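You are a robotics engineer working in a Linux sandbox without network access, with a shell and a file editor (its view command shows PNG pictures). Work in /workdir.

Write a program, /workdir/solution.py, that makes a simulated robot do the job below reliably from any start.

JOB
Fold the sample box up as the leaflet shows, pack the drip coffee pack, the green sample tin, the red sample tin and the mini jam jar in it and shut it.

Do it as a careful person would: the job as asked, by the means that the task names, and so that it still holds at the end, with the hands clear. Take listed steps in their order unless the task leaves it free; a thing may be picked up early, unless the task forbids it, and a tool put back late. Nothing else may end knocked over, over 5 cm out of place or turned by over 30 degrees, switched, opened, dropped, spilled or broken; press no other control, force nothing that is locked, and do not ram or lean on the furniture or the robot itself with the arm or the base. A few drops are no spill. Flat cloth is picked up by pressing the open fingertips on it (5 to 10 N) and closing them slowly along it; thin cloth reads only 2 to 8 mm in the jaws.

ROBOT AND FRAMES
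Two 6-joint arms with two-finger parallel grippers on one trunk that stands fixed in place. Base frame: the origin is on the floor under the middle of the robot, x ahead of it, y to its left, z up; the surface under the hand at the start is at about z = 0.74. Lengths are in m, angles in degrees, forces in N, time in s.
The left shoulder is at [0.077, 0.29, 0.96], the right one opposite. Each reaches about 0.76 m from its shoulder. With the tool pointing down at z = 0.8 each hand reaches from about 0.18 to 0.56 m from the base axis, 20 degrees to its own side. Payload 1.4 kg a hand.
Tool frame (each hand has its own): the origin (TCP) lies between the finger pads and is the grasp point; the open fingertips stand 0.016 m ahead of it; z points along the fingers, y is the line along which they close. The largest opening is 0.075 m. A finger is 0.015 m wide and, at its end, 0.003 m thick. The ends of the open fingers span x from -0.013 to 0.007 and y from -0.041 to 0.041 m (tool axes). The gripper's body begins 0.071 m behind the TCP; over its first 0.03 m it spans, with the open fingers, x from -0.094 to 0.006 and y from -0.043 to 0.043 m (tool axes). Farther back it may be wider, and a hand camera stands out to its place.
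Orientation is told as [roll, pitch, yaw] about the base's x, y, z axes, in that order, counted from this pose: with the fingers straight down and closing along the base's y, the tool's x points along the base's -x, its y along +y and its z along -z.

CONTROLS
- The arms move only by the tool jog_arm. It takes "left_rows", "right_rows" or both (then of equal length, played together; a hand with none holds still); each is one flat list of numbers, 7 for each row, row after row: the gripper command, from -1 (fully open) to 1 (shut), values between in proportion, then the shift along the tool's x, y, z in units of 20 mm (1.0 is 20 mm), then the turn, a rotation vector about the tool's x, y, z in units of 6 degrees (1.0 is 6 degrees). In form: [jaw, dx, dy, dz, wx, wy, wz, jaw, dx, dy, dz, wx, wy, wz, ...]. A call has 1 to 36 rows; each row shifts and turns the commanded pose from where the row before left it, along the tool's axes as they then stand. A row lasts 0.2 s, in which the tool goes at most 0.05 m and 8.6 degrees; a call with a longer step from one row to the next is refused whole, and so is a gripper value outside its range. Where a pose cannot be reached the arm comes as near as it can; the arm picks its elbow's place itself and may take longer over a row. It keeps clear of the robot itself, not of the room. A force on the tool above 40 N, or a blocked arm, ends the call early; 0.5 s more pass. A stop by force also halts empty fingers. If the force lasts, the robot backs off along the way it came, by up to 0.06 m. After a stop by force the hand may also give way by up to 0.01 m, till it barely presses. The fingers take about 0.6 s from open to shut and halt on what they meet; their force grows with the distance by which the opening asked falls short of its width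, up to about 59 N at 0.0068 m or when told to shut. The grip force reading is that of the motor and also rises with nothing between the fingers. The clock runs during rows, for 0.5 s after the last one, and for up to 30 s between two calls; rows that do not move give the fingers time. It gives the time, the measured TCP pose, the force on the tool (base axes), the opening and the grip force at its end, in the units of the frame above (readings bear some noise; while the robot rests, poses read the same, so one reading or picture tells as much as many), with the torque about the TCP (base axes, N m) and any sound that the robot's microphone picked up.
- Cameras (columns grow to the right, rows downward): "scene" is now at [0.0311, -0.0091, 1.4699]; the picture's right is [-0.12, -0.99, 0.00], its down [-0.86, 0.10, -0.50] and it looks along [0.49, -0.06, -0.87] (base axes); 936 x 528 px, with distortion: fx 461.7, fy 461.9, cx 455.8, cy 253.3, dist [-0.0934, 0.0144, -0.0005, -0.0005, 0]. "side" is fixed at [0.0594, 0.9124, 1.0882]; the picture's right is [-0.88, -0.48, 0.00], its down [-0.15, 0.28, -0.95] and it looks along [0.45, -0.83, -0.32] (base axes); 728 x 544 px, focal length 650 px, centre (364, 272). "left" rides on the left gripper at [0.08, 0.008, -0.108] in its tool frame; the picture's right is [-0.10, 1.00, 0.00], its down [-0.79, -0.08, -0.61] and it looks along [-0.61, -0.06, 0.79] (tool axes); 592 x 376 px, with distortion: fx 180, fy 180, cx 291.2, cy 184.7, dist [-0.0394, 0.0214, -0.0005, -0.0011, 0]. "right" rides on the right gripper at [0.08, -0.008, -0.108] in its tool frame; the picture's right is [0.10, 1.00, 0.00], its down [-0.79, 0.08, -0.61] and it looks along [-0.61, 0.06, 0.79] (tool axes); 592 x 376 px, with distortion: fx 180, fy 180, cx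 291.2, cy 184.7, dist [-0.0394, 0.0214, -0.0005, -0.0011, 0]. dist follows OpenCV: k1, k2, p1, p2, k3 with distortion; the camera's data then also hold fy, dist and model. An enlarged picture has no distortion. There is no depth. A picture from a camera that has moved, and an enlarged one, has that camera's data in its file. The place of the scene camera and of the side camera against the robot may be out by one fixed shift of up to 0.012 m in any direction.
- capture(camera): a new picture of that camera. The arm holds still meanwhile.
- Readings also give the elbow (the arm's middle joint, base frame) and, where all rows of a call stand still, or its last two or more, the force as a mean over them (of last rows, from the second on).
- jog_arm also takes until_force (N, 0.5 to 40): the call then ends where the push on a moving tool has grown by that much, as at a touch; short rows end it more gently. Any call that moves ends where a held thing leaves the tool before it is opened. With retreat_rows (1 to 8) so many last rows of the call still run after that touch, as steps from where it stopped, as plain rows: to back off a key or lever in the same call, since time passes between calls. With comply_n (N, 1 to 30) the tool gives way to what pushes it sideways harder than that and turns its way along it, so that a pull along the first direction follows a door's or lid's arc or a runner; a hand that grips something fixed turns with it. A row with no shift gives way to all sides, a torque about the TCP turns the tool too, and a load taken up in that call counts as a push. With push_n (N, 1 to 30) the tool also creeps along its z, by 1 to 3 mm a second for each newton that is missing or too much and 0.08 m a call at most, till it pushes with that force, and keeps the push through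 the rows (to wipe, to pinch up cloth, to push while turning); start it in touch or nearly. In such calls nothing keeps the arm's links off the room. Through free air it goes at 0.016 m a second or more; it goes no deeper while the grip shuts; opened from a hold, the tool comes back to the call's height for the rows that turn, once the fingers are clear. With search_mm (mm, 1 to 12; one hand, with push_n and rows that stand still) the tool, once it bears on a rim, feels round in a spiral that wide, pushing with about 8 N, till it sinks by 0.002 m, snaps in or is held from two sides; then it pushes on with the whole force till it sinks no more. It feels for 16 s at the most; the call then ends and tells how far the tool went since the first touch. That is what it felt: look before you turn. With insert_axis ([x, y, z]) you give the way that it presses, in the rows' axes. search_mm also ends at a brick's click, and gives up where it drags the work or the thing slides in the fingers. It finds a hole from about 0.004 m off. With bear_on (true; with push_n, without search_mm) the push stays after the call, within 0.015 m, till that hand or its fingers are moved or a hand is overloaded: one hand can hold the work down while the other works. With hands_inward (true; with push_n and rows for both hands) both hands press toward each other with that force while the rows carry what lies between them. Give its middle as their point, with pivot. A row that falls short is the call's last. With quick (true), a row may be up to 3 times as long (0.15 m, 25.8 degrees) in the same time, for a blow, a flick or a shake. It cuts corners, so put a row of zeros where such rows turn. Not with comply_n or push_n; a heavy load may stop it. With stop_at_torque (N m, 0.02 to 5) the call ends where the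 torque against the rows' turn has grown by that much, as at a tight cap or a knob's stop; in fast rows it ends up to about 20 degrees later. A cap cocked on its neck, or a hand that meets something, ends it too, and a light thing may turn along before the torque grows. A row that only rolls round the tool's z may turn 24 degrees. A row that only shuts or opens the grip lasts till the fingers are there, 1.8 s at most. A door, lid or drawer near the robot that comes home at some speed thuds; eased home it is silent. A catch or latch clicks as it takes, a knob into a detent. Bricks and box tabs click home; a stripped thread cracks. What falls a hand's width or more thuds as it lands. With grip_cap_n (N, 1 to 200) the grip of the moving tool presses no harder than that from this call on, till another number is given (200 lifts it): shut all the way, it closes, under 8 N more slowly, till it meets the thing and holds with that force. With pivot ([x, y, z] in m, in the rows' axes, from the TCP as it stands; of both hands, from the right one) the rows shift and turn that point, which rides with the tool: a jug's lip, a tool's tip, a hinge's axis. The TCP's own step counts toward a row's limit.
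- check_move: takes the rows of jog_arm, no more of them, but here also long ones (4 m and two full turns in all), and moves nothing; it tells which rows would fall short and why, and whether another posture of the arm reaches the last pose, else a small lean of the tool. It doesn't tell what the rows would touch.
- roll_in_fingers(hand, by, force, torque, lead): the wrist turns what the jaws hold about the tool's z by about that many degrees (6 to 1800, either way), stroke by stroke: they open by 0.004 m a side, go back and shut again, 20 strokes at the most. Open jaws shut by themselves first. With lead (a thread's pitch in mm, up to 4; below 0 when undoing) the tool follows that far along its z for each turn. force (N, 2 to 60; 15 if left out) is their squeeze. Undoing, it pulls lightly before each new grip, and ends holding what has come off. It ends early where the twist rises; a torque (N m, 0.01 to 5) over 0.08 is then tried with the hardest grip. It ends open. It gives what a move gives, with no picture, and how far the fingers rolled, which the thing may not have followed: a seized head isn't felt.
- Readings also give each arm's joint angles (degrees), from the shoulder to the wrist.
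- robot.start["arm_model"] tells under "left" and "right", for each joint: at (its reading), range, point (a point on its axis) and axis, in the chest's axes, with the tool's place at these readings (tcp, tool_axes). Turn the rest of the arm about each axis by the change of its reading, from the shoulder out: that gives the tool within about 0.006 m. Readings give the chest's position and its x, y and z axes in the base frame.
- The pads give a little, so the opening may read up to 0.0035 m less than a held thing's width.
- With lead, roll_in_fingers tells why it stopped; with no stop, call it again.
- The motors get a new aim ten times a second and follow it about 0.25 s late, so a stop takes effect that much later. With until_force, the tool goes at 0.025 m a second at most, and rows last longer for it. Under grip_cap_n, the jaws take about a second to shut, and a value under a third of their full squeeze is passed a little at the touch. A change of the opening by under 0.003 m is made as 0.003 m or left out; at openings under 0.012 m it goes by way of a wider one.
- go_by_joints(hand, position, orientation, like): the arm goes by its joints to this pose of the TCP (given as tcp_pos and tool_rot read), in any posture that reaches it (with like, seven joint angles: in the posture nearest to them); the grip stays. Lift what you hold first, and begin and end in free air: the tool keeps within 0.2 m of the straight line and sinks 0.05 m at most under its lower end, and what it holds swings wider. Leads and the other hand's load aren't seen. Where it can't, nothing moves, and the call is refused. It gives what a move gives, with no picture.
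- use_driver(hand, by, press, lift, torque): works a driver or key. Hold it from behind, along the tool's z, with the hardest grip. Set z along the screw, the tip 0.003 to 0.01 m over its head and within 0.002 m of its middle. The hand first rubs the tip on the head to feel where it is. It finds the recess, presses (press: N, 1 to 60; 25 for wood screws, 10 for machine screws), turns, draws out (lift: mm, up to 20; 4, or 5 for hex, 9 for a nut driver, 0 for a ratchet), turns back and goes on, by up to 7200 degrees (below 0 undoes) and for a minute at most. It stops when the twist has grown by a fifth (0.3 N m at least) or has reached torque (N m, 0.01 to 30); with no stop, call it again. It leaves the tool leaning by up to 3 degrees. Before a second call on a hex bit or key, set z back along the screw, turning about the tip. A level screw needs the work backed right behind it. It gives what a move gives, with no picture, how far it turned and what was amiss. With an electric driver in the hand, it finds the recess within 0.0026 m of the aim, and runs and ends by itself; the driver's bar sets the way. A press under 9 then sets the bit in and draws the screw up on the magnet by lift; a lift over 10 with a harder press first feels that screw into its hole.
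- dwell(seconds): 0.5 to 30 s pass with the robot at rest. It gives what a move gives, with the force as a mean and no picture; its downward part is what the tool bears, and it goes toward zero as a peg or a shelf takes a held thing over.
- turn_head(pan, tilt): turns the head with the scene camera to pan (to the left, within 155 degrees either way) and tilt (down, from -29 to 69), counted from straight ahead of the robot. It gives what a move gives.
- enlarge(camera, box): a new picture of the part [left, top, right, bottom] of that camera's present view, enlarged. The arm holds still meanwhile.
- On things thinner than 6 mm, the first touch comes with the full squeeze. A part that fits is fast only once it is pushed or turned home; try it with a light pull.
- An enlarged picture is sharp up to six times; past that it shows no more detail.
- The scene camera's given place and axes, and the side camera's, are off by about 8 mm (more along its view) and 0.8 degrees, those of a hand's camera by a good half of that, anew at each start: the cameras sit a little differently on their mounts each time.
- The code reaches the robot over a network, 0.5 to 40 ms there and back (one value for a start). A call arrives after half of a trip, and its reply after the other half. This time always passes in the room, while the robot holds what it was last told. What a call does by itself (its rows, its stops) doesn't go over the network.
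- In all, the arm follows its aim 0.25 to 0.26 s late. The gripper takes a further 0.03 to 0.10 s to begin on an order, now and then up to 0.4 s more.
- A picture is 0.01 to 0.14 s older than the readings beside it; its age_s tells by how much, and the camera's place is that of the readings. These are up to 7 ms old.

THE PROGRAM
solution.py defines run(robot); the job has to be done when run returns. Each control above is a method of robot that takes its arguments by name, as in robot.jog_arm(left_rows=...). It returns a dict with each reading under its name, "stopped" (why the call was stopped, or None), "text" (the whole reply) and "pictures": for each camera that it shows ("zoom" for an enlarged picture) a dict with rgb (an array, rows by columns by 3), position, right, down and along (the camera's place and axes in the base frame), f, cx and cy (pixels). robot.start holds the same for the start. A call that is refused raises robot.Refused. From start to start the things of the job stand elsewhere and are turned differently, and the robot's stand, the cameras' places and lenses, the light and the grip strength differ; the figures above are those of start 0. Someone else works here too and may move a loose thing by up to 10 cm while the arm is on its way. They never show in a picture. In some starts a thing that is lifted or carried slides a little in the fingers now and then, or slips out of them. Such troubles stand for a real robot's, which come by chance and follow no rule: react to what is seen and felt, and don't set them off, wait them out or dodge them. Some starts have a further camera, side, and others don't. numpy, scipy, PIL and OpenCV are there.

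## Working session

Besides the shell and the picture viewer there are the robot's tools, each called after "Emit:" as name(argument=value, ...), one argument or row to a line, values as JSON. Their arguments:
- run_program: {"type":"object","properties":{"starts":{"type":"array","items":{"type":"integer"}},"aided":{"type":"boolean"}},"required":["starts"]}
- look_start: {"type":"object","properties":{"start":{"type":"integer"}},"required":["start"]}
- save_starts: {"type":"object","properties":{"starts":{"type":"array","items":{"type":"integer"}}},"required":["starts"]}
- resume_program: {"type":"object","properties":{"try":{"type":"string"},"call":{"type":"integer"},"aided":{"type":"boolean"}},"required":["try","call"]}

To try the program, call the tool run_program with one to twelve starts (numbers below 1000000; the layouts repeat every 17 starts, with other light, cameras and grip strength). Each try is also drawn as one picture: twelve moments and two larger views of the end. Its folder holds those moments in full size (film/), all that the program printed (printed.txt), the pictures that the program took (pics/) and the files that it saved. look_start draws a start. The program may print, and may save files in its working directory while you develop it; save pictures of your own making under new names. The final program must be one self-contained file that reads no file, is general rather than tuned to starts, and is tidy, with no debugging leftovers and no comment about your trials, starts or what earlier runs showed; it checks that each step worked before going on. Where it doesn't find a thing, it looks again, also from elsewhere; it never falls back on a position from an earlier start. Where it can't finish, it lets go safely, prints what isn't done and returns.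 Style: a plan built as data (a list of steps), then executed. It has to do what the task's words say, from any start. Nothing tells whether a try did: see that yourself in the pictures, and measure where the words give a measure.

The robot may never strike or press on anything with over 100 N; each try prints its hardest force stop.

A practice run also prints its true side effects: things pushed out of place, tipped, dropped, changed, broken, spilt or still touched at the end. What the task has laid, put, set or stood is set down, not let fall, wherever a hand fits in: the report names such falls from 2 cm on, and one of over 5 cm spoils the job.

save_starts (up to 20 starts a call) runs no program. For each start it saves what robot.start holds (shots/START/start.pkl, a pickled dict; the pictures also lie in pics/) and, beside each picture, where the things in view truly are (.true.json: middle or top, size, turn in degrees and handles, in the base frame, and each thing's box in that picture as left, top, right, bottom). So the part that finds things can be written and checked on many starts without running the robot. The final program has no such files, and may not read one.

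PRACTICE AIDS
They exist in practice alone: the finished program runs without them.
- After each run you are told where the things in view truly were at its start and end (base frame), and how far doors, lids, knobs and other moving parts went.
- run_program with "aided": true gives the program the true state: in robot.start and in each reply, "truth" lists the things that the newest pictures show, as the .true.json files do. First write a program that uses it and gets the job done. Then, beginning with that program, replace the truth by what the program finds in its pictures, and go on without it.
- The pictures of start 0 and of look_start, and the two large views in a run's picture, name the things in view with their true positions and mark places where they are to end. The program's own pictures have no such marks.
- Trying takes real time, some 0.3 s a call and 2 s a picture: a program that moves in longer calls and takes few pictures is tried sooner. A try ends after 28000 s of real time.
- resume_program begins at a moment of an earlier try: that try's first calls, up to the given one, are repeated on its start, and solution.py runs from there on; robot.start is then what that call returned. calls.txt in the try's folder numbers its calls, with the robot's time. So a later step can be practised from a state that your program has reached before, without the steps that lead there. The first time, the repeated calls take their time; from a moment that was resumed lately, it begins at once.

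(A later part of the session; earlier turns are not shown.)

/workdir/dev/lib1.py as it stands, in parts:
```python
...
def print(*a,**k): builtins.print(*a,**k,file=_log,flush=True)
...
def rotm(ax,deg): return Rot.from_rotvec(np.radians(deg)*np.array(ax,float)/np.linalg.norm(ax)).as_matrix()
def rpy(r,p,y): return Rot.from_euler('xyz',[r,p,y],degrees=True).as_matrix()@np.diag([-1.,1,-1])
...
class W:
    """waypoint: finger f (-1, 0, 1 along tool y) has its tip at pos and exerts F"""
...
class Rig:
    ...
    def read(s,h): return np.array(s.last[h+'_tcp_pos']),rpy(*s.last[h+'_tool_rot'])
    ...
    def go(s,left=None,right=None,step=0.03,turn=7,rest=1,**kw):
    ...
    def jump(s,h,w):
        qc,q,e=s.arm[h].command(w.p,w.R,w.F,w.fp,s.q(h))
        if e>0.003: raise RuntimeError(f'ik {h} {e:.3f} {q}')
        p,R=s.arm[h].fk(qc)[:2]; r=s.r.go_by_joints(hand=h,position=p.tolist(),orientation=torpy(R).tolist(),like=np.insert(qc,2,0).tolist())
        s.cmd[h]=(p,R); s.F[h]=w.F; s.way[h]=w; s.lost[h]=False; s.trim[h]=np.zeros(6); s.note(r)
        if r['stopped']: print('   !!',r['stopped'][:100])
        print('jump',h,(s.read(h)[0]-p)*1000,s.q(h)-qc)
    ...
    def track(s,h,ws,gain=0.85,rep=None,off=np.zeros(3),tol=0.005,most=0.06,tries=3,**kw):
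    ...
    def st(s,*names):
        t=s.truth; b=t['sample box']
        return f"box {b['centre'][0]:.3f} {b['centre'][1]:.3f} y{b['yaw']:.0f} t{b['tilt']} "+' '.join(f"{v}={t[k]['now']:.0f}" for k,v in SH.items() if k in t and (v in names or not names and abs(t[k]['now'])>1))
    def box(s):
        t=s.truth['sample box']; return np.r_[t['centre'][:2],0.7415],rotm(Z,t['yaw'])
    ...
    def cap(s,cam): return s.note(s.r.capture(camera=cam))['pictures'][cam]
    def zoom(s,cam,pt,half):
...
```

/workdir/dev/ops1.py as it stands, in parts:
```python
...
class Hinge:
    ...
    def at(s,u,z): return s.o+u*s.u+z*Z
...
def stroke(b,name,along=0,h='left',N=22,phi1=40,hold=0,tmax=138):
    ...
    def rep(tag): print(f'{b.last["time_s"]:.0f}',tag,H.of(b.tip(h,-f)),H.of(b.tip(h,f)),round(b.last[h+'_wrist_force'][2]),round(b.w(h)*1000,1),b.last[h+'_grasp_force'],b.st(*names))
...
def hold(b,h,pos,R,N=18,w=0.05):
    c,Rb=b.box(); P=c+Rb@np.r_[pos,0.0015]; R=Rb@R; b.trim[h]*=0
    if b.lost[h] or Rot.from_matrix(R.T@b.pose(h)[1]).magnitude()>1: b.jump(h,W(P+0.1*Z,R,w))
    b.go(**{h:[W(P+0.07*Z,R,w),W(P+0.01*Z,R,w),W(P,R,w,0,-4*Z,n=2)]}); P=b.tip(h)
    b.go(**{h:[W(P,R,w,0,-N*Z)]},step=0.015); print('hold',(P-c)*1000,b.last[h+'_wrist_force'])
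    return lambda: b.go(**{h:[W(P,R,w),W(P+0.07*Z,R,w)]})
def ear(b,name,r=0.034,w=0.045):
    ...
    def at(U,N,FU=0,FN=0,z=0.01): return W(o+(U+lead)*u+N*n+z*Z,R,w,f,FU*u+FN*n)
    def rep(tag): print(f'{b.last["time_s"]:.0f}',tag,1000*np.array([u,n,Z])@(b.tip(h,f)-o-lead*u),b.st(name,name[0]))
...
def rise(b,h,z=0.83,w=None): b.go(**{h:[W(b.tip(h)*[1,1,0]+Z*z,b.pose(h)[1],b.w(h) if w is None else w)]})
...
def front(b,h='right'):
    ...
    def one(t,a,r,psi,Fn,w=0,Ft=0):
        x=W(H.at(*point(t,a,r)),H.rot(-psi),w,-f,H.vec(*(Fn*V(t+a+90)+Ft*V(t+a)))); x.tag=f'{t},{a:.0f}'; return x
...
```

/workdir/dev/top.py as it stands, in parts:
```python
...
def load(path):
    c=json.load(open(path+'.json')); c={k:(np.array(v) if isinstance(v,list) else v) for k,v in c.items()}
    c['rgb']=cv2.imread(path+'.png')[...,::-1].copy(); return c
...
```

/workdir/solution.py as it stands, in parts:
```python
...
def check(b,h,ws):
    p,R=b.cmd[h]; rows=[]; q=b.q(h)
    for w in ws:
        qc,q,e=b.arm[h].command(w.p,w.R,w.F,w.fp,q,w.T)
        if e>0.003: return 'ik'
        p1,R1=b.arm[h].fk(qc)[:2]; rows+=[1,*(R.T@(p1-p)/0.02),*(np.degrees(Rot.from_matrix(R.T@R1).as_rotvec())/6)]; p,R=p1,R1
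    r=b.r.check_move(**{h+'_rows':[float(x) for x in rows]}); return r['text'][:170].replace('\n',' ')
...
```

```bash
cd /workdir; cat dev/ops1.py; cat /tmp/body.py; cat dev/last.sh
```

```text
PAN={'R':((0.0865,0),(1,0),0.0505,1),'L':((-0.0865,0),(-1,0),0.0505,-1),'RW':((0.0815,0.218),(1,0),0.0427,1),'LW':((-0.0815,0.218),(-1,0),0.0427,-1),'Fl':((0,0.2778),(0,1),0.0417,1),'I':((0,-0.1294),(0,-1),0.054,-1),'F':((0,-0.079),(0,-1),0.052,-1)}
class Hinge:
    def __init__(s,b,name,along=0.):
        c,Rb=b.box(); o,u,s.L,s.f=PAN[name]; s.u=Rb@np.r_[u,0]; s.v=np.cross(s.u,Z); s.o=c+Rb@(np.r_[o,0]+along*np.abs([u[1],u[0],0])); s.name=name; s.lean={'L':-15,'F':-15,'I':-11}.get(name,0)
    def at(s,u,z): return s.o+u*s.u+z*Z
    def vec(s,u,z): return u*s.u+z*Z
    def rot(s,phi): return rotm(s.v,phi)@np.c_[np.cross(s.f*s.u,-Z),s.f*s.u,-Z]@rotm(Y,s.lean)
    def of(s,p): return 1000*np.array([s.u,Z])@(p-s.o)
def angle(b,name): return b.ang('T')+b.ang('I') if name=='I' else b.ang(name)
def span(L,d,t,phi):
    if t-phi<90: return L*cs(t-phi)[0]+d*cs(phi)[0]+0.0015
    return (d*cs(t)[1]+0.0015)/cs(t-phi)[1]
def stroke(b,name,along=0,h='left',N=22,phi1=40,hold=0,tmax=138):
    H=Hinge(b,name,along); f=H.f; L=H.L; top=0.0015; t=angle(b,name); c,s=cs(t); names=('T','I','F') if name=='I' else (name,)
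    def rep(tag): print(f'{b.last["time_s"]:.0f}',tag,H.of(b.tip(h,-f)),H.of(b.tip(h,f)),round(b.last[h+'_wrist_force'][2]),round(b.w(h)*1000,1),b.last[h+'_grasp_force'],b.st(*names))
    phi0=np.interp(t,[7,8,35,70],[-2.3,-0.5,1,12]); d=min(0.045,(OPEN-0.0045-L*cs(t-phi0)[0])/cs(phi0)[0]); cap=12
    R=H.rot(phi0); mid=H.at(-d+(0.0375 if phi0<-2 else 0),0); b.trim[h]*=0
    if np.linalg.norm(b.tip(h,-f)-H.at(-d,0.012))>0.04: b.go(**{h:[W(b.tip(h,-f)*[1,1,0]+Z*0.82,b.pose(h)[1],OPEN,-f),W(H.at(-d,0.075),R,OPEN,-f)]})
    if b.lost[h]: b.jump(h,W(H.at(-d,0.02),R,OPEN,-f))
    b.go(**{h:[W(H.at(-d,0.009),R,OPEN,-f)]}); b.settle(h)
    b.go(**{h:[W(H.at(-d,top),R,OPEN,-f,-7*Z,fp=H.at(0.0375-d,0),n=2),W(H.at(-d,top),R,OPEN,-f,-(N+2)*Z,fp=mid,n=3)]}); b.trim[h]*=0; rep(f'{name} press {d*1000:.0f}')
    P=b.tip(h,-f); d=min(d+0.002,-H.of(P)[0]/1000); w=span(L,d,t,phi0); hh=L*cs(t-phi0)[1]-d*cs(phi0)[1]
    ws=[W(P,R,w,-f,-(N+2)*Z,fp=mid,jaw=1-2*(w-0.006)/OPEN,n=4)]
    for phi in phi0+(phi1-phi0)*np.array([.06,.17,.3,.43,.56,.68,.79,.88,.95,.985,1]):
        t=max(t,min(135,phi+np.degrees(np.arcsin(min(1,(d*cs(phi)[1]+hh)/L))))); t=min(t,phi+75); w=span(L,d,t,phi)
        ws.append(W(P,H.rot(phi),w,-f,-N*Z,jaw=1-2*max(w-0.007,span(L,d,tmax,phi))/OPEN))
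        if tmax<130 and t>tmax-8: break
    ok=b.go(**{h:ws},step=0.02,turn=8,grip_cap_n=cap); rep(f'roll {t:.0f} {w*1000:.0f}')
    if tmax<130:
        w=span(L,d,tmax,phi); ok=b.go(**{h:[W(P,H.rot(phi),w,-f,-N*Z,n=3)]},step=0.02,turn=8,grip_cap_n=18,rest=2); rep(f'set {w*1000:.0f} {phi:.0f}')
    elif ok and t-phi>42:
        ws=[]
        for t in np.linspace(t,138,6)[1:]:
            w=span(L,d,t,phi); ws.append(W(P,H.rot(phi),w,-f,-N*Z,jaw=1-2*max(0.013,w-0.007)/OPEN))
        ok=b.go(**{h:ws},step=0.02,turn=8,grip_cap_n=18,rest=2); rep(f'close {w*1000:.0f}')
        if hold and angle(b,name)>122: b.note(b.r.dwell(seconds=hold)); rep('held')
    w=b.w(h); P=b.tip(h,-f); back=max(phi0,4)
    b.go(**{h:[W(P,H.rot(phi-(phi-back)*k/8),w+(OPEN-w)*k/4,-f,-N*Z*0.6) for k in range(1,5)]+[W(P,H.rot(back),OPEN,-f,-8*Z),W(P,H.rot(back),OPEN,-f),W(P+0.008*Z,H.rot(back),OPEN,-f)]},step=0.02); rep('off')
def fold(b,name,goal,along=0,**kw):
    for k in range(5):
        if angle(b,name)>=goal: break
        stroke(b,name,along,**kw)
def drag(b,h,pos,goal,yaw,N=8):
    c,Rb=b.box(); R=Rb@rpy(0,0,-90); P=c+Rb@np.r_[pos,0.0015]; b.trim[h]*=0
    b.go(**{h:[W(P+0.06*Z,R),W(P+0.008*Z,R),W(P,R,F=-N*Z,n=3)]}); b.cap(h)
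    for k in range(3):
        c,Rb=b.box(); P=b.tip(h); R=b.pose(h)[1]; Q=rotm(Z,yaw)@Rb.T; P1=np.r_[goal,0.7415]+Q@(P-c); dv=P1-P; dist=np.linalg.norm(dv)
        print('drag',b.st('F'))
        if dist<0.006: break
        R=rpy(0,0,torpy(R)[2]); F=-N*Z+0.5*N*dv/dist
        b.go(**{h:[W(P,R,F=F),W(P1,Q@R,F=F,n=5),W(P1,Q@R,F=-N*Z)]},step=0.015)
    P=b.tip(h); b.go(**{h:[W(P,R),W(P+0.07*Z,R)]}); print('dragged',b.st('F'))
def hold(b,h,pos,R,N=18,w=0.05):
    c,Rb=b.box(); P=c+Rb@np.r_[pos,0.0015]; R=Rb@R; b.trim[h]*=0
    if b.lost[h] or Rot.from_matrix(R.T@b.pose(h)[1]).magnitude()>1: b.jump(h,W(P+0.1*Z,R,w))
    b.go(**{h:[W(P+0.07*Z,R,w),W(P+0.01*Z,R,w),W(P,R,w,0,-4*Z,n=2)]}); P=b.tip(h)
    b.go(**{h:[W(P,R,w,0,-N*Z)]},step=0.015); print('hold',(P-c)*1000,b.last[h+'_wrist_force'])
    return lambda: b.go(**{h:[W(P,R,w),W(P+0.07*Z,R,w)]})
def ear(b,name,r=0.034,w=0.045):
    c,Rb=b.box(); s=1 if name[0]=='R' else -1; e=1 if name[1]=='B' else -1; h='left' if e>0 else 'right'
    o=c+Rb@[s*0.0865,e*0.076,0]; u=Rb@[0,e,0]; n=Rb@[-s,0,0]; R=Rb@rpy(0,-30*(e<0),90); f=-np.sign(R[:,1]@n); R=rotm(np.cross(n,Z),6)@R; lead=0.0065 if e>0 else 0.016
    def at(U,N,FU=0,FN=0,z=0.01): return W(o+(U+lead)*u+N*n+z*Z,R,w,f,FU*u+FN*n)
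    def rep(tag): print(f'{b.last["time_s"]:.0f}',tag,1000*np.array([u,n,Z])@(b.tip(h,f)-o-lead*u),b.st(name,name[0]))
    b.trim[h]*=0
    if b.lost[h] or Rot.from_matrix(R.T@b.pose(h)[1]).magnitude()>1: b.jump(h,at(r,-0.022,z=0.09))
    b.go(**{h:[at(r,-0.022,z=0.07),at(r,-0.02,z=0.013)]}); b.settle(h,0.004); rep('near'); b.trim[h]*=0
    b.go(**{h:[at(r,-0.005)]+[at(r*cs(t)[0],r*cs(t)[1],-2.2*cs(t)[1],2.2*cs(t)[0]) for t in range(15,91,15)]},step=0.02); rep(90)
    b.go(**{h:[at(-0.011,r,-2.2),at(-0.022,r-0.001,-2.5),at(-0.034,r-0.003,-3,-0.5),at(-0.036,r-0.003,-4.5,-1)]},step=0.02,rest=15); rep(135)
    b.go(**{h:[at(-0.025,r,-1.5),at(-0.005,r,-0.5),at(0.018,r),at(0.02,r,z=0.07)]},step=0.025); rep('off')
def rise(b,h,z=0.83,w=None): b.go(**{h:[W(b.tip(h)*[1,1,0]+Z*z,b.pose(h)[1],b.w(h) if w is None else w)]})
def clamp(b,h='left',y=0.03,N=17):
    c,Rb=b.box(); R=Rb@rotm(Y,2)@rpy(0,-15,-90); b.trim[h]*=0; at=lambda x,z:c+Rb@[x,y,z]
    b.jump(h,W(at(-0.095,0.09),R,0.05)); b.go(**{h:[W(at(-0.093,0.012),R,0.05)]}); b.settle(h,0.003); b.trim[h]*=0
    b.go(**{h:[W(at(-0.09,0.009),R,0.03),W(at(-0.087,0.008),R,0.012),W(at(-0.0865,0.007),R,0.,n=5)]},grip_cap_n=20); print('clamp',Rb.T@(b.tip(h)-c)*1000,b.w(h),b.st('L','LFe'))
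    P=b.tip(h); P[2]=0.743; b.go(**{h:[W(P,R,0,0,-N*Z)]},step=0.015); print('clamp',Rb.T@(b.tip(h)-c)*1000,torpy(Rb.T@b.pose(h)[1]),b.last[h+'_wrist_force'],b.st('L','LFe'))
def heard(b): return [l for l in b.last['text'].split('\n') if 'heard' in l]
def front(b,h='right'):
    H=Hinge(b,'F',-0.04); H.lean=-28; f=H.f; a0=angle(b,'I'); V=lambda d:np.array(cs(d)); cr=lambda a,b:a[0]*b[1]-a[1]*b[0]
    def rep(w=None): print(f'{b.last["time_s"]:.0f}',getattr(w,'tag',w),H.of(b.tip(h,-f)),H.of(b.tip(h,f)),H.of(b.tip(h,b.way[h].f))-H.of(b.way[h].tip),round(b.w(h)*1000),round(b.last[h+'_grasp_force']),b.st('F','T','I','L','R','LFe','RFe')[4:],H.of(H.o+getattr(w,'off',0)),heard(b))
    def point(t,a,r): return 0.0504*V(t)+0.0066*V(t+min(18,a*0.4))+r*V(t+a)-0.003*V(t+a+90)
    def one(t,a,r,psi,Fn,w=0,Ft=0):
        x=W(H.at(*point(t,a,r)),H.rot(-psi),w,-f,H.vec(*(Fn*V(t+a+90)+Ft*V(t+a)))); x.tag=f'{t},{a:.0f}'; return x
    def two(u,z,psi,w,F):
        x=W(H.at(u,z),H.rot(-psi),w,f,H.vec(*F),fp=H.at(u-w/2,z)); x.tag=f'psi {psi} z {z}'; x.free=H.u; return x
    e=0.057+0.0505*cs(a0)[0]; R=H.rot(-48); z=max(0.004,0.0505*cs(a0)[1]-0.012)
    b.jump(h,W(H.at(e+0.025,0.06),R,0.004))
    b.go(**{h:[W(H.at(e+0.02,0.03),R,0),W(H.at(e+0.005,z),R,0)]}); b.settle(h,0.003); rep('near'); b.trim[h]*=0
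    b.go(**{h:[W(H.at(e-0.008,z),R,0)]},step=0.01); rep('touch')
    off=b.track(h,[one(*v) for v in [(4,a0+12,.04,48,1.5),(10,a0+24,.04,48,3),(20,68,.04,49,4,0.01),(33,70,.042,50,4.2,0.03),(45,72,.044,50,4.3,0.05),(54,80,.046,52,4.7,0.064,-0.5)]],rep=rep)
    def both(t,a,z,F,gap=0,r=0.046):
        p=0.0504*V(t)+0.0066*V(t+max(19,a-122))+r*V(t+a)-0.003*V(t+a+90); d=np.array([z*cs(t)[0]/cs(t)[1]+0.0016+gap,z])-p; psi=-np.degrees(np.arctan2(d[1],d[0]))
        x=W(H.at(*p),H.rot(-psi),np.hypot(*d),-f,H.vec(*F),fp=H.at(*(p+d/4))); x.tag=f'{t},{a} psi {psi:.0f}'; return x
    off=b.track(h,[both(*v) for v in [(60,92,0.028,(-1.5,-5.5),0.008),(64,104,0.03,(-1,-8),0.007),(69,114,0.030,(-0.5,-10),0.005),(75,123,0.028,(-1,-11),0.003),(81,134,0.025,(-1.5,-11),0.001,0.044),(86,150,0.022,(-2.5,-10),0,0.04),(89,170,0.021,(-3,-8),0,0.035)]],rep=rep,grip_cap_n=200,off=off,most=0.025,tries=2)
    b.zoom('side',b.box()[0]-0.05*Y,0.12)
def check(b,h,ws):
    p,R=b.cmd[h]; rows=[]; q=b.q(h)
    for w in ws:
        qc,q,e=b.arm[h].command(w.p,w.R,w.F,w.fp,q,w.T)
        if e>0.003: return 'ik'
        p1,R1=b.arm[h].fk(qc)[:2]; rows+=[1,*(R.T@(p1-p)/0.02),*(np.degrees(Rot.from_matrix(R.T@R1).as_rotvec())/6)]; p,R=p1,R1
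    r=b.r.check_move(**{h+'_rows':[float(x) for x in rows]}); return r['text'][:170].replace('\n',' ')
def run(robot):
    b=Rig(robot,'/workdir/runs/021_start12/cal.pkl')
    front(b)
d=$(ls -d /workdir/runs/* | tail -1); echo $d; cat $d/log.txt | cut -c1-${1:-200}
```

```bash
cd /workdir; for r in 052 053 054; do echo == $r; cut -c1-150 runs/${r}_start12/log.txt | tail -n +2 | head -42; done
```

```text
== 052
jump left [ 1.  -0.3  1.5] [-0.2 -0.3  0.2 -0.2 -0.4  0. ]
272 I press 22 [-20.1   3.9] [54.9  4.8] 25 75.0 0.1 box 0.399 0.177 y1 t0 F=-0 T=5 I=20
275 roll 70 61 [-21.4   4.9] [30.1 36. ] 21 60.2 5.6 box 0.399 0.177 y1 t0 F=-0 T=17 I=54
277 set 60 32 [-20.8   4.7] [30.5 35.7] 24 60.0 5.4 box 0.399 0.177 y1 t0 F=-0 T=16 I=55
280 off [-21.9  13.7] [52.9 19. ] -2 75.0 0.2 box 0.399 0.177 y1 t0 F=0 T=6 I=26
hold [ 8.8 33.   5.9] [0.4, -0.9, 19.2]
jump right [3.3 0.2 3.5] [-0.1 -0.5 -0.3  0.3  0.4 -0.4]
288 near [104.8  15. ] [104.8  15. ] [ 0.4 -0.4] 0 46 0.399 0.175 y1 t0 L=72 R=73 LFe=83 RFe=86 F=0 T=6 I=26 [0. 0.] []
289 touch [92.4 16. ] [92.4 16. ] [1.  0.6] 0 46 0.399 0.175 y1 t0 L=72 R=73 LFe=83 RFe=86 F=0 T=7 I=27 [0. 0.] []
290 4,45 [83.3 35.6] [83.3 35.6] [-1.7  1.4] 0 46 0.399 0.175 y1 t0 L=72 R=73 LFe=83 RFe=86 F=8 T=10 I=32 [0. 0.] []
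291 10,57 [73.2 47.6] [73.2 47.6] [-0.3  1. ] 0 46 0.399 0.175 y1 t0 L=72 R=73 LFe=83 RFe=86 F=13 T=13 I=40 [ 1.4 -1.2] []
292 20,68 [57.2 58.3] [63.5 50.8] [ 0.3 -0.9] 10 0 0.399 0.175 y1 t0 L=72 R=73 LFe=83 RFe=86 F=22 T=18 I=50 [ 1.7 -2.1] []
293 33,70 [40.1 71.8] [58.9 48.9] [-0.9  2.5] 30 0 0.399 0.175 y1 t0 L=72 R=73 LFe=83 RFe=86 F=36 T=18 I=51 [ 1.5 -1.3] []
294 47,70 [23.9 76.5] [52.4 42. ] [ 0.9 -0.7] 45 0 0.399 0.175 y1 t0 L=72 R=73 LFe=83 RFe=86 F=47 T=18 I=52 [ 2.2 -3.4] []
295 60,72 [ 5.4 78.7] [38.5 41.5] [ 1.4 -0.9] 50 0 0.399 0.175 y1 t0 L=72 R=73 LFe=83 RFe=86 F=61 T=19 I=54 [ 1.5 -2.9] []
296 72,75 [-14.9  77. ] [22.1 39.3] [-1.9  0.3] 53 0 0.399 0.175 y1 t0 L=72 R=73 LFe=84 RFe=86 F=75 T=19 I=56 [ 0.3 -2.1] []
297 78,84 [-27.3  72.8] [12.9 38.3] [-4.7  3.3] 53 2 0.399 0.175 y1 t0 L=72 R=73 LFe=95 RFe=94 F=85 T=19 I=57 [ 1.9 -2.4] []
298 78,84 [-25.8  72.4] [14.4 37.9] [-3.2  2.9] 53 1 0.399 0.175 y1 t0 L=72 R=73 LFe=95 RFe=94 F=85 T=19 I=57 [ 5.9 -5.2] []
299 79,96 [-32.   69.6] [ 7.5 42. ] [-7.2  7.6] 48 2 0.399 0.175 y1 t0 L=74 R=74 LFe=103 RFe=102 F=90 T=18 I=58 [ 8.7 -7.6] []
299 79,96 [-31.6  69.1] [ 7.7 40.9] [-6.8  7.1] 48 2 0.399 0.175 y1 t0 L=74 R=74 LFe=103 RFe=102 F=90 T=18 I=58 [ 14.8 -14. ] []
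300 79,96 [-30.7  68.3] [ 8.  39.4] [-5.9  6.3] 48 3 0.399 0.175 y1 t0 L=74 R=74 LFe=102 RFe=101 F=89 T=18 I=59 [ 20.6 -20.1] []
301 79,108 [-33.7  64.3] [ 2.8 41.4] [-9.4  9.3] 43 4 0.399 0.175 y1 t0 L=75 R=76 LFe=108 RFe=107 F=93 T=17 I=62 [ 25.6 -25.5] []
302 79,108 [-33.3  63.1] [ 3.1 39.7] [-9.   8.1] 43 6 0.399 0.175 y1 t0 L=76 R=76 LFe=109 RFe=108 F=93 T=17 I=63 [ 33.6 -33.3] []
303 79,108 [-32.5  62.7] [ 3.5 38.5] [-8.2  7.7] 44 6 0.399 0.175 y1 t0 L=76 R=76 LFe=109 RFe=107 F=93 T=16 I=64 [ 41.2 -40.2] []
304 psi 16 z 0.035 [-40.   54.6] [-8.5 42.8] [-15.5   7.8] 34 0 0.402 0.181 y1 t0 L=78 R=78 LFe=114 RFe=117 F=95 T=25 I=60 [  0.  -41.8] []
305 psi 16 z 0.035 [-40.3  53.7] [-9.2 42.3] [-16.2   7.3] 33 0 0.402 0.182 y1 t0 L=79 R=78 LFe=115 RFe=117 F=95 T=26 I=59 [ -0.  -48.4] []
   !! stopped in row 1 (right hand): the force on the tool passed its limit at 43 N (the readings are from
306 psi 16 z 0.035 [-41.3  62.3] [-9.8 50.6] [-16.8  15.6] 34 0 0.403 0.184 y1 t0 L=79 R=79 LFe=115 RFe=117 F=94 T=25 I=62 [  0.  -54.6] []
== 053
jump right [ 3.5 -0.   3.5] [-0.1 -0.5 -0.3  0.3  0.4 -0.4]
288 near [104.8  15. ] [104.8  15. ] [ 0.4 -0.4] 0 46 0.399 0.175 y1 t0 L=72 R=73 LFe=83 RFe=86 F=0 T=6 I=26 [0. 0.] []
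289 touch [92.4 16. ] [92.4 16. ] [1.  0.6] 0 46 0.399 0.175 y1 t0 L=72 R=73 LFe=83 RFe=86 F=0 T=7 I=27 [0. 0.] []
290 4,45 [83.3 35.6] [83.3 35.6] [-1.7  1.4] 0 45 0.399 0.175 y1 t0 L=72 R=73 LFe=83 RFe=86 F=8 T=10 I=32 [0. 0.] []
291 10,57 [73.2 47.6] [73.2 47.6] [-0.3  1. ] 0 46 0.399 0.175 y1 t0 L=72 R=73 LFe=83 RFe=86 F=13 T=13 I=40 [ 1.4 -1.2] []
292 20,68 [57.2 58.3] [63.5 50.8] [ 0.3 -0.9] 10 0 0.399 0.175 y1 t0 L=72 R=73 LFe=83 RFe=86 F=22 T=18 I=50 [ 1.7 -2.1] []
293 33,71 [38.5 72.4] [57.3 49.6] [-1.9  3.2] 30 0 0.399 0.175 y1 t0 L=72 R=73 LFe=83 RFe=86 F=37 T=18 I=51 [ 1.5 -1.3] []
294 46,75 [24.4 72.5] [51.1 40.6] [ 3. -3.] 42 0 0.399 0.175 y1 t0 L=72 R=73 LFe=83 RFe=86 F=48 T=19 I=53 [ 3.1 -4.1] []
295 57,81 [ 5.  73.2] [34.4 38.1] [ 0.6 -1.8] 46 0 0.399 0.175 y1 t0 L=72 R=73 LFe=83 RFe=86 F=61 T=20 I=58 [ 0.6 -1.6] []
296 62,91 [-7.4 70. ] [22.1 34.7] [-1.5 -0.1] 46 1 0.399 0.175 y1 t0 L=72 R=73 LFe=83 RFe=86 F=70 T=20 I=65 [ 0.1 -0. ] []
297 66,102 psi 49 [-16.1  67.1] [11.1 34.8] [-3.5  4.3] 42 2 0.399 0.175 y1 t0 L=72 R=73 LFe=96 RFe=94 F=78 T=20 I=68 [1.4 0. ] []
298 66,102 psi 49 [-16.9  66.9] [10.1 34.2] [-4.3  4.1] 42 2 0.399 0.175 y1 t0 L=72 R=73 LFe=98 RFe=96 F=79 T=20 I=68 [ 4.4 -3.6] []
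299 72,113 psi 38 [-26.6  62.9] [ 3.  35.7] [-7.   8.4] 40 4 0.399 0.175 y1 t0 L=75 R=76 LFe=113 RFe=111 F=90 T=18 I=70 [ 8.1 -7.1] []
299 72,113 psi 38 [-26.1  62.9] [ 3.3 35.7] [-6.5  8.5] 40 6 0.399 0.175 y1 t0 L=75 R=76 LFe=113 RFe=111 F=89 T=18 I=70 [ 12.8 -13.1] []
   !! stopped in row 2 (right hand): the held thing left the tool; the commanded pose is now the measured 
301 78,124 psi 29 [-33.9  67.1] [-4.8 44.9] [-10.   21.6] 37 0 0.400 0.182 y1 t0 L=78 R=79 LFe=102 RFe=103 F=93 T=17 I=58 [ 12.9 -14.3] []
== 054
jump right [4.4 0.4 4. ] [-0.2 -0.5 -0.6  0.9  0.2 -0.2]
288 near [104.6  15.2] [104.6  15.2] [ 0.2 -0.3] 0 46 0.399 0.175 y1 t0 L=72 R=73 LFe=83 RFe=86 F=0 T=6 I=26 [0. 0.] []
289 touch [92.1 16.3] [92.1 16.3] [0.7 0.8] 0 46 0.399 0.175 y1 t0 L=72 R=73 LFe=83 RFe=86 F=0 T=7 I=27 [0. 0.] []
290 4,45 [82.9 36.3] [82.9 36.3] [-2.   2.1] 0 45 0.399 0.175 y1 t0 L=72 R=73 LFe=83 RFe=86 F=8 T=10 I=32 [0. 0.] []
291 10,57 [74.1 48. ] [74.1 48. ] [0.2 0.6] 0 46 0.399 0.175 y1 t0 L=72 R=73 LFe=83 RFe=86 F=14 T=13 I=39 [ 1.7 -1.8] []
292 20,68 [56.8 61.6] [63.3 54. ] [-0.1  0.4] 10 0 0.399 0.175 y1 t0 L=72 R=73 LFe=83 RFe=86 F=25 T=16 I=47 [ 1.6 -2.3] []
293 33,70 [40.  73.5] [58.9 50.7] [ 0.1 -0.6] 30 0 0.399 0.175 y1 t0 L=72 R=73 LFe=83 RFe=86 F=38 T=17 I=49 [ 1.7 -2.6] []
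294 45,72 [22.  81.8] [53.7 43.6] [ 0.7 -0.3] 50 0 0.399 0.175 y1 t0 L=72 R=73 LFe=83 RFe=86 F=50 T=17 I=49 [ 1.6 -2.1] []
295 54,80 [ 3.9 76.8] [43.7 26.9] [ 2.1 -5.4] 64 0 0.399 0.175 y1 t0 L=72 R=73 LFe=83 RFe=86 F=54 T=20 I=66 [ 1.  -1.8] []
296 54,80 [ 2.4 76.4] [42.5 26.7] [ 0.5 -5.9] 64 0 0.399 0.175 y1 t0 L=72 R=73 LFe=83 RFe=86 F=55 T=20 I=67 [-0.8  2.8] []
296 54,80 [ 2.1 76.7] [42.5 27.5] [ 0.3 -5.5] 64 0 0.399 0.175 y1 t0 L=72 R=73 LFe=83 RFe=86 F=56 T=20 I=67 [-1.2  7.8] []
298 60,92 psi 50 [-6.2 68.2] [34.9 23.4] [ 6.6 -6.1] 61 1 0.399 0.175 y1 t0 L=72 R=73 LFe=86 RFe=86 F=56 T=20 I=82 [-1.4 12.5] []
298 60,92 psi 50 [-10.4  68. ] [31.2 23.7] [ 2.3 -6.4] 61 0 0.399 0.175 y1 t0 L=72 R=73 LFe=91 RFe=90 F=60 T=20 I=82 [-7.  17.7] []
299 64,104 psi 38 [-23.1  65.6] [23.2 32.1] [-1.7  1.3] 57 1 0.399 0.175 y1 t0 L=74 R=75 LFe=109 RFe=108 F=72 T=19 I=82 [-7.4 18.9] []
300 69,114 psi 28 [-31.6  61.2] [15.  37.2] [-3.8  7. ] 52 3 0.399 0.175 y1 t0 L=79 R=79 LFe=122 RFe=121 F=81 T=19 I=82 [-5.9 17.8] []
301 69,114 psi 28 [-33.   59.7] [13.4 35.3] [-5.2  5.4] 52 3 0.399 0.175 y1 t0 L=80 R=80 LFe=126 RFe=124 F=83 T=18 I=82 [-2.7 11.9] []
302 75,123 psi 20 [-41.3  53.7] [ 2.1 36.1] [-9.2  9.8] 47 2 0.399 0.175 y1 t0 L=90 R=90 LFe=142 RFe=140 F=92 T=18 I=82 [1.7 7.3] []
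303 75,123 psi 20 [-41.6  53.1] [ 1.6 35.2] [-9.5  9.2] 47 2 0.399 0.175 y1 t0 L=90 R=90 LFe=142 RFe=140 F=92 T=18 I=82 [ 9.5 -1. ] []
304 81,134 psi 13 [-40.6  52. ] [ 0.4 38.6] [-9.6 18.5] 43 27 0.399 0.175 y1 t0 L=90 R=90 LFe=142 RFe=139 F=92 T=12 I=89 [15.7 -7.9] []
304 81,134 psi 13 [-41.3  52.2] [-0.2 38.9] [-10.3  18.7] 43 26 0.399 0.175 y1 t0 L=91 R=90 LFe=142 RFe=139 F=92 T=12 I=89 [ 15.5 -15.3] []
305 86,150 psi 6 [-41.9  50. ] [-1.8 40.9] [-17.9  25.2] 41 49 0.399 0.175 y1 t0 L=91 R=91 LFe=142 RFe=139 F=92 T=9 I=93 [ 14.5 -18.7] []
306 86,150 psi 6 [-42.3  50.9] [-2.2 41.8] [-18.3  26. ] 41 48 0.399 0.175 y1 t0 L=92 R=91 LFe=142 RFe=139 F=92 T=8 I=94 [ 14.5 -19.5] []
307 89,170 psi 0 [-41.3  50.1] [-1.7 44.4] [-27.7  29. ] 40 60 0.399 0.176 y1 t0 L=92 R=91 LFe=141 RFe=139 F=92 T=6 I=97 [ 14.4 -19.9] []
308 89,170 psi 0 [-40.8  50.2] [-1.6 44.5] [-27.2  29.1] 40 60 0.399 0.176 y1 t0 L=92 R=92 LFe=141 RFe=138 F=92 T=2 I=100 [ 16.  -18.9] []
```

```bash
cd /workdir; python - <<'E'
import pickle,glob
for d in sorted(glob.glob('runs/0*_start12'))[22:]:
    try: rec=pickle.load(open(d+'/rec.pkl','rb'))
    except Exception as e: continue
    t=rec[0][1]['time_s'],rec[-1][1]['time_s']
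    print(d[5:8],'%.0f-%.0f'%t,end='; ')
E
echo; awk 'NR>=60 && NR<=130' runs/054_start12/calls.txt | cut -c1-48 | paste - - - | column -t -s $'\t' | head -30; cat dev/mock.py | head -40
```

```text
041 258-296; 042 305-336; 043 278-304; 044 305-313; 045 313-313; 046 313-324; 047 313-323; 048 313-326; 049 313-333; 050 327-354; 051 267-294; 052 267-306; 053 285-301; 054 285-308; 
"""dry run: python dev/mock.py START  (kinematics only; a floor at the table)"""
import sys,pickle,json,runpy,os,numpy as np
from scipy.spatial.transform import Rotation as Rot
os.chdir('/tmp'); G=runpy.run_path('/workdir/dev/lib1.py'); n=sys.argv[1]
class Robot:
    class Refused(Exception): pass
    def __init__(s):
        s.start=pickle.load(open(f'/workdir/shots/{n}/start.pkl','rb')); T={}
        for c in ('scene','left','right','side'):
            for t in json.load(open(f'/workdir/shots/{n}/pics/000_{c}.true.json'))['things']: T[t['name'],tuple(t.get('centre',()))]=t
        s.start['truth']=list(T.values())
        if len(sys.argv)>2:
            for t in s.start['truth']:
                if t['name']=='sample box': t['centre'][:2]=map(float,sys.argv[2:4]); t['yaw']=0
        pass; s.r={k:v for k,v in s.start.items()}; s.A={h:G['Arm'](s.start,h) for h in G['HANDS']}
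        s.c={h:(np.array(s.r[h+'_tcp_pos']),G['rpy'](*s.r[h+'_tool_rot'])) for h in G['HANDS']}
    def jog_arm(s,**k):
        s.r=dict(s.r,stopped=None)
        for h in G['HANDS']:
            if h+'_rows' not in k: continue
            rows=np.reshape(k[h+'_rows'],(-1,7)); p,R=s.c[h]; assert len(rows)<=36
            for r in rows:
                assert np.linalg.norm(r[1:4])<=2.5 and np.linalg.norm(r[4:])*6<=8.6 and abs(r[0])<=1,r
                p=p+R@r[1:4]*0.02; R=R@Rot.from_rotvec(np.radians(6*r[4:])).as_matrix()
            s.c[h]=(p,R); q,e=s.A[h].ik(p,R,np.array(s.r[h+'_joint angles'])[[0,1,3,4,5,6]])
            if e>0.002: print('cmd out of reach',h,p,q.round(),e)
            p=np.r_[p[:2],max(p[2],0.757)]; q,e=s.A[h].ik(p,R,q)
            s.r.update({h+'_tcp_pos':list(p),h+'_tool_rot':list(G['torpy'](R)),h+'_joint angles':list(np.insert(q,2,0)),h+'_opening':max(0.06,(1-rows[-1][0])*0.0375)})
        s.r['time_s']+=len(rows)*0.2+0.5; return s.r
    def go_by_joints(s,hand,position,orientation,like=None):
        s.c[hand]=(np.array(position),G['rpy'](*orientation)); s.r[hand+'_joint angles']=like or s.r[hand+'_joint angles']; return s.jog_arm(**{hand+'_rows':[-1,0,0,0,0,0,0]})
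    def capture(s,camera): return {'pictures':{camera:s.start['pictures'][camera]},'truth':s.start['truth']}
    def enlarge(s,camera,box): return {'pictures':{'zoom':s.start['pictures'][camera]}}
    def dwell(s,seconds): return s.r
    def turn_head(s,pan,tilt): return s.r
r=Robot()
try: runpy.run_path('/workdir/solution.py')['run'](r); print('ok',r.r['time_s'])
except Exception as e:
    import traceback; print(repr(e),[(f.name,f.lineno) for f in traceback.extract_tb(e.__traceback__)]); os.system('tail -2 /tmp/log.txt')
os.system("grep '!!' /tmp/log.txt | head -12")bash: column: command not found
```

```bash
cd /workdir; awk 'NR>=78 && NR<=130' runs/054_start12/calls.txt | cut -c1-44 | paste - - - | head -30; head -2 runs/054_start12/calls.txt | cut -c1-200; for r in 03{0,1,2,3,4,5}; do grep -h -m3 -n "near\|^resumed" runs/${r}_start12/log.txt | cut -c1-120 | head -2; done
```

```text
78 138.1 s jog_arm	79 139.2 s jog_arm	80 141.0 s jog_arm
81 144.7 s jog_arm	82 147.5 s jog_arm	83 148.3 s go_by_joints
84 149.2 s jog_arm	85 150.1 s jog_arm	86 151.3 s jog_arm
87 153.0 s jog_arm	88 156.3 s jog_arm	89 158.2 s jog_arm
90 163.8 s dwell	91 166.7 s jog_arm	92 166.8 s capture
93 166.8 s enlarge	94 168.1 s jog_arm	95 169.1 s jog_arm
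96 170.2 s go_by_joints	97 172.3 s jog_arm	98 173.4 s jog_arm
99 175.2 s go_by_joints	100 176.5 s jog_arm	101 178.8 s jog_arm
102 183.2 s jog_arm	103 185.7 s jog_arm	104 187.6 s jog_arm
105 188.6 s jog_arm	106 190.9 s jog_arm	107 195.2 s jog_arm
108 197.7 s jog_arm	109 197.8 s capture	110 197.8 s enlarge
111 199.6 s jog_arm	112 201.7 s jog_arm	113 203.6 s jog_arm
114 204.9 s go_by_joints	115 206.3 s jog_arm	116 208.6 s jog_arm
117 213.0 s jog_arm	118 215.5 s jog_arm	119 217.4 s jog_arm
120 218.4 s jog_arm	121 220.7 s jog_arm	122 225.0 s jog_arm
123 227.6 s jog_arm	124 229.7 s jog_arm	125 232.4 s jog_arm
126 232.4 s capture	127 232.5 s enlarge	128 233.7 s go_by_joints
129 233.8 s capture	130 234.9 s jog_arm	
1 1.2 s jog_arm
2 5.5 s jog_arm
1:resumed /workdir/runs/028_start12/rec.pkl (0.0, 34)
5:176 near [ 33.1 -19.5  13.9] box 0.400 0.180 y2 t0 R=80 RFe=-1
1:resumed /workdir/runs/030_start12/rec.pkl (0.09999999999999432, 31)
1:resumed /workdir/runs/031_start12/rec.pkl (0.0, 0)
13:265 near [111.8   4.5] [111.8   4.5] 0 41.7 box 0.399 0.177 y1 t0 L=72 R=73 LFe=83 RFe=86 F=0 T=4 I=6
1:resumed /workdir/runs/032_start12/rec.pkl (0.0, 17)
3:266 near [112.3   5.2] [2.  1.2] 0 45.1 0.399 0.177 y1 t0 L=72 R=73 LFe=83 RFe=86 F=0 T=4 I=6 [0. 0. 0. 0. 0. 0.]
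1:resumed /workdir/runs/032_start12/rec.pkl (0.0, 13)
1:resumed /workdir/runs/034_start12/rec.pkl (0.10000000000002274, 18)
5:304 near [76.5 34.5] [ 0.8 -0.9] 0 45.7 0.398 0.179 y1 t0 L=72 R=73 LFe=83 RFe=86 F=0 T=7 I=74 [ 0.   0.5 -0.2 -0.5 -0
```

```bash
cd /workdir; python - <<'E'
s=open('dev/ops1.py').read()
old=s[s.index("    b.go(**{h:[at(-0.011,r,-2.2)"):s.index("def rise(")]
new='''    b.go(**{h:[at(-0.006,r,-2.2),at(-far,r-0.001,-2.4)]},step=0.02,rest=2); rep(120)
    b.go(**{h:[at(-0.002,r,-1.2),at(0.012,r,-0.5),at(0.026,r-0.004),at(0.028,r-0.004,z=0.07)]},step=0.025); rep('off')
def park(b,h):
    rise(b,h,0.87); b.jump(h,W((0.27,0.44 if h=='left' else -0.2,0.92),rpy(0,0,0)))
'''
s=s.replace(old,new).replace("def ear(b,name,r=0.034,w=0.045):","def ear(b,name,far=0.014,r=0.034,w=0.045):")
old=s[s.index("    off=b.track(h,[one(*v) for v in [(4,a0+12"):s.index("def check(")] if "def check(" in s else s[s.index("    off=b.track(h,[one(*v) for v in [(4,a0+12"):]
new='''    off=b.track(h,[one(*v) for v in [(4,a0+12,.04,48,1.5),(10,a0+24,.04,48,3),(20,66,.04,48,4,0.015),(35,68,.04,48,4.2,0.04),(50,70,.04,48,4.4,0.06),(63,73,.041,46,4.6,0.07),(73,77,.041,44,4.8,0.072)]],rep=rep)
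    off=b.track(h,[one(*v) for v in [(79,85,.042,42,5.5,0.072),(80,97,.042,37,7,0.07),(80,110,.042,31,8.5,0.064,1),(80,122,.042,25,8.5,0.052,2)]],rep=rep,off=off,tol=0.004,most=0.04)
    b.zoom('side',b.box()[0]-0.05*Y,0.12)
'''
s=s.replace(old,new)
open('dev/ops1.py','w').write(s)
E
cat > /tmp/body.py <<'E'
def run(robot):
    b=Rig(robot,'/workdir/runs/021_start12/cal.pkl')
    park(b,'left'); b.cap('scene'); print(b.st())
    ear(b,'RFe'); ear(b,'LFe'); park(b,'right'); ear(b,'RBe'); ear(b,'LBe'); print(b.st())
    rise(b,'left'); b.lost['left']=True
    stroke(b,'I',-0.013,tmax=40); stroke(b,'I',-0.013,tmax=72); rise(b,'left')
    hold(b,'left',(0.01,0.03),rotm(X,-10)@rpy(0,0,0),N=20,w=0.02)
    front(b)
E
cat dev/lib1.py dev/ops1.py /tmp/body.py > solution.py; python dev/mock.py 12 0.4 0.18
```

```text
ok 91.6000000000001
```

Emit:
resume_program(
  try="054_start12",
  call=93,
  aided=true,
)

```text
start 12: the program ran to its end; ended at 270 s after 75 calls; force stops 1, the hardest at 40 N; side effects: sb box is still touched; sb box inner is still touched; picture: runs/055_start12/film.png
truly, at the start (base frame, m): sample box middle [0.353, 0.104, 0.741], turned 1.0 degrees; drip coffee pack middle [0.291, -0.306, 0.754], turned -16.0 degrees; sample box inside top [0.353, 0.105, 0.743], turned 1.0 degrees; sample tin middle [0.35, -0.15, 0.754], turned 6.0 degrees; sample tin middle [0.428, -0.322, 0.754], turned -27.0 degrees; mini jam jar middle [0.236, -0.138, 0.757], turned -81.0 degrees; sample box left front ear middle [0.244, -0.004, 0.741], turned to -0.0 degrees (shut 90.0, open 0.0); sample box left side middle [0.242, 0.101, 0.741], turned to 0.0 degrees (shut 90.0, open 0.0); sample box front wall middle [0.356, -0.001,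 0.741], turned to -0.0 degrees (shut 90.0, open 0.0); sample box wall top middle [0.356, -0.029, 0.741], turned to -0.0 degrees (shut 90.0, open 0.0); sample box inner wall middle [0.357, -0.057, 0.741], turned to -0.0 degrees (shut 90.0, open 0.0); sample box left back ear middle [0.24, 0.205, 0.741], turned to 0.0 degrees (shut 90.0, open 0.0); sample box back wall middle [0.351, 0.208, 0.741], turned to -0.0 degrees (shut 90.0, open 0.0); sample box right front ear middle [0.467, 0.001, 0.741], turned to -0.0 degrees (shut 90.0, open 0.0); sample box right side middle [0.465, 0.106, 0.741], turned to 0.0 degrees (shut 90.0, open 0.0); sample box right back ear middle [0.463, 0.21, 0.741], turned to 0.0 degrees (shut 90.0, open 0.0)
truly, at the end (base frame, m): sample box middle [0.403, 0.183, 0.741], turned 1.0 degrees; drip coffee pack middle [0.291, -0.306, 0.754], turned -16.0 degrees; sample box inside top [0.403, 0.185, 0.743], turned 1.0 degrees; sample tin middle [0.35, -0.15, 0.754], turned 6.0 degrees; sample tin middle [0.428, -0.322, 0.754], turned -27.0 degrees; mini jam jar middle [0.236, -0.138, 0.757], turned -81.0 degrees; sample box left front ear middle [0.314, 0.077, 0.766], turned to 1.4 degrees (shut 90.0, open 0.0); sample box inner wall middle [0.405, 0.081, 0.757], turned to 16.0 degrees (shut 90.0, open 0.0); sample box front wall middle [0.405, 0.079, 0.741], turned to -0.0 degrees (shut 90.0, open 0.0); sample box wall top middle [0.406, 0.057, 0.744], turned to 137.7 degrees (shut 90.0, open 0.0); sample box back wall middle [0.401, 0.287, 0.742], turned to 0.0 degrees (shut 90.0, open 0.0); sample box right side middle [0.494, 0.185, 0.766], turned to 79.9 degrees (shut 90.0, open 0.0); sample box left side middle [0.312, 0.181, 0.766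], turned to 78.7 degrees (shut 90.0, open 0.0); sample box right back ear middle [0.491, 0.289, 0.766], turned to 1.4 degrees (shut 90.0, open 0.0); sample box left back ear middle [0.311, 0.285, 0.766], turned to 1.4 degrees (shut 90.0, open 0.0); sample box right front ear middle [0.495, 0.08, 0.766], turned to 1.5 degrees (shut 90.0, open 0.0)
truly, parts that move: sample box left front ear turns from 90 (shut) to 0 (open) degrees: -0 at the start, -3.1 to 1.6 on the way, 1.4 at the end; sample box left side turns from 90 (shut) to 0 (open) degrees: 0 at the start, 0 to 136 on the way, 78.7 at the end; sample box front wall turns from 90 (shut) to 0 (open) degrees: -0 at the start, -0.1 to 2.3 on the way, -0 at the end; sample box wall top turns from 90 (shut) to 0 (open) degrees: -0 at the start, -0 to 137.7 on the way, 137.7 at the end; sample box inner wall turns from 90 (shut) to 0 (open) degrees: -0 at the start, -0.1 to 24.2 on the way, 16 at the end; sample box left back ear turns from 90 (shut) to 0 (open) degrees: 0 at the start, -3 to 1.5 on the way, 1.4 at the end; sample box back wall turns from 90 (shut) to 0 (open) degrees: -0 at the start, -0 to 1 on the way, 0 at the end; sample box right front ear turns from 90 (shut) to 0 (open) degrees: -0 at the start, -1.3 to 1.5 on the way, 1.5 at the end
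```

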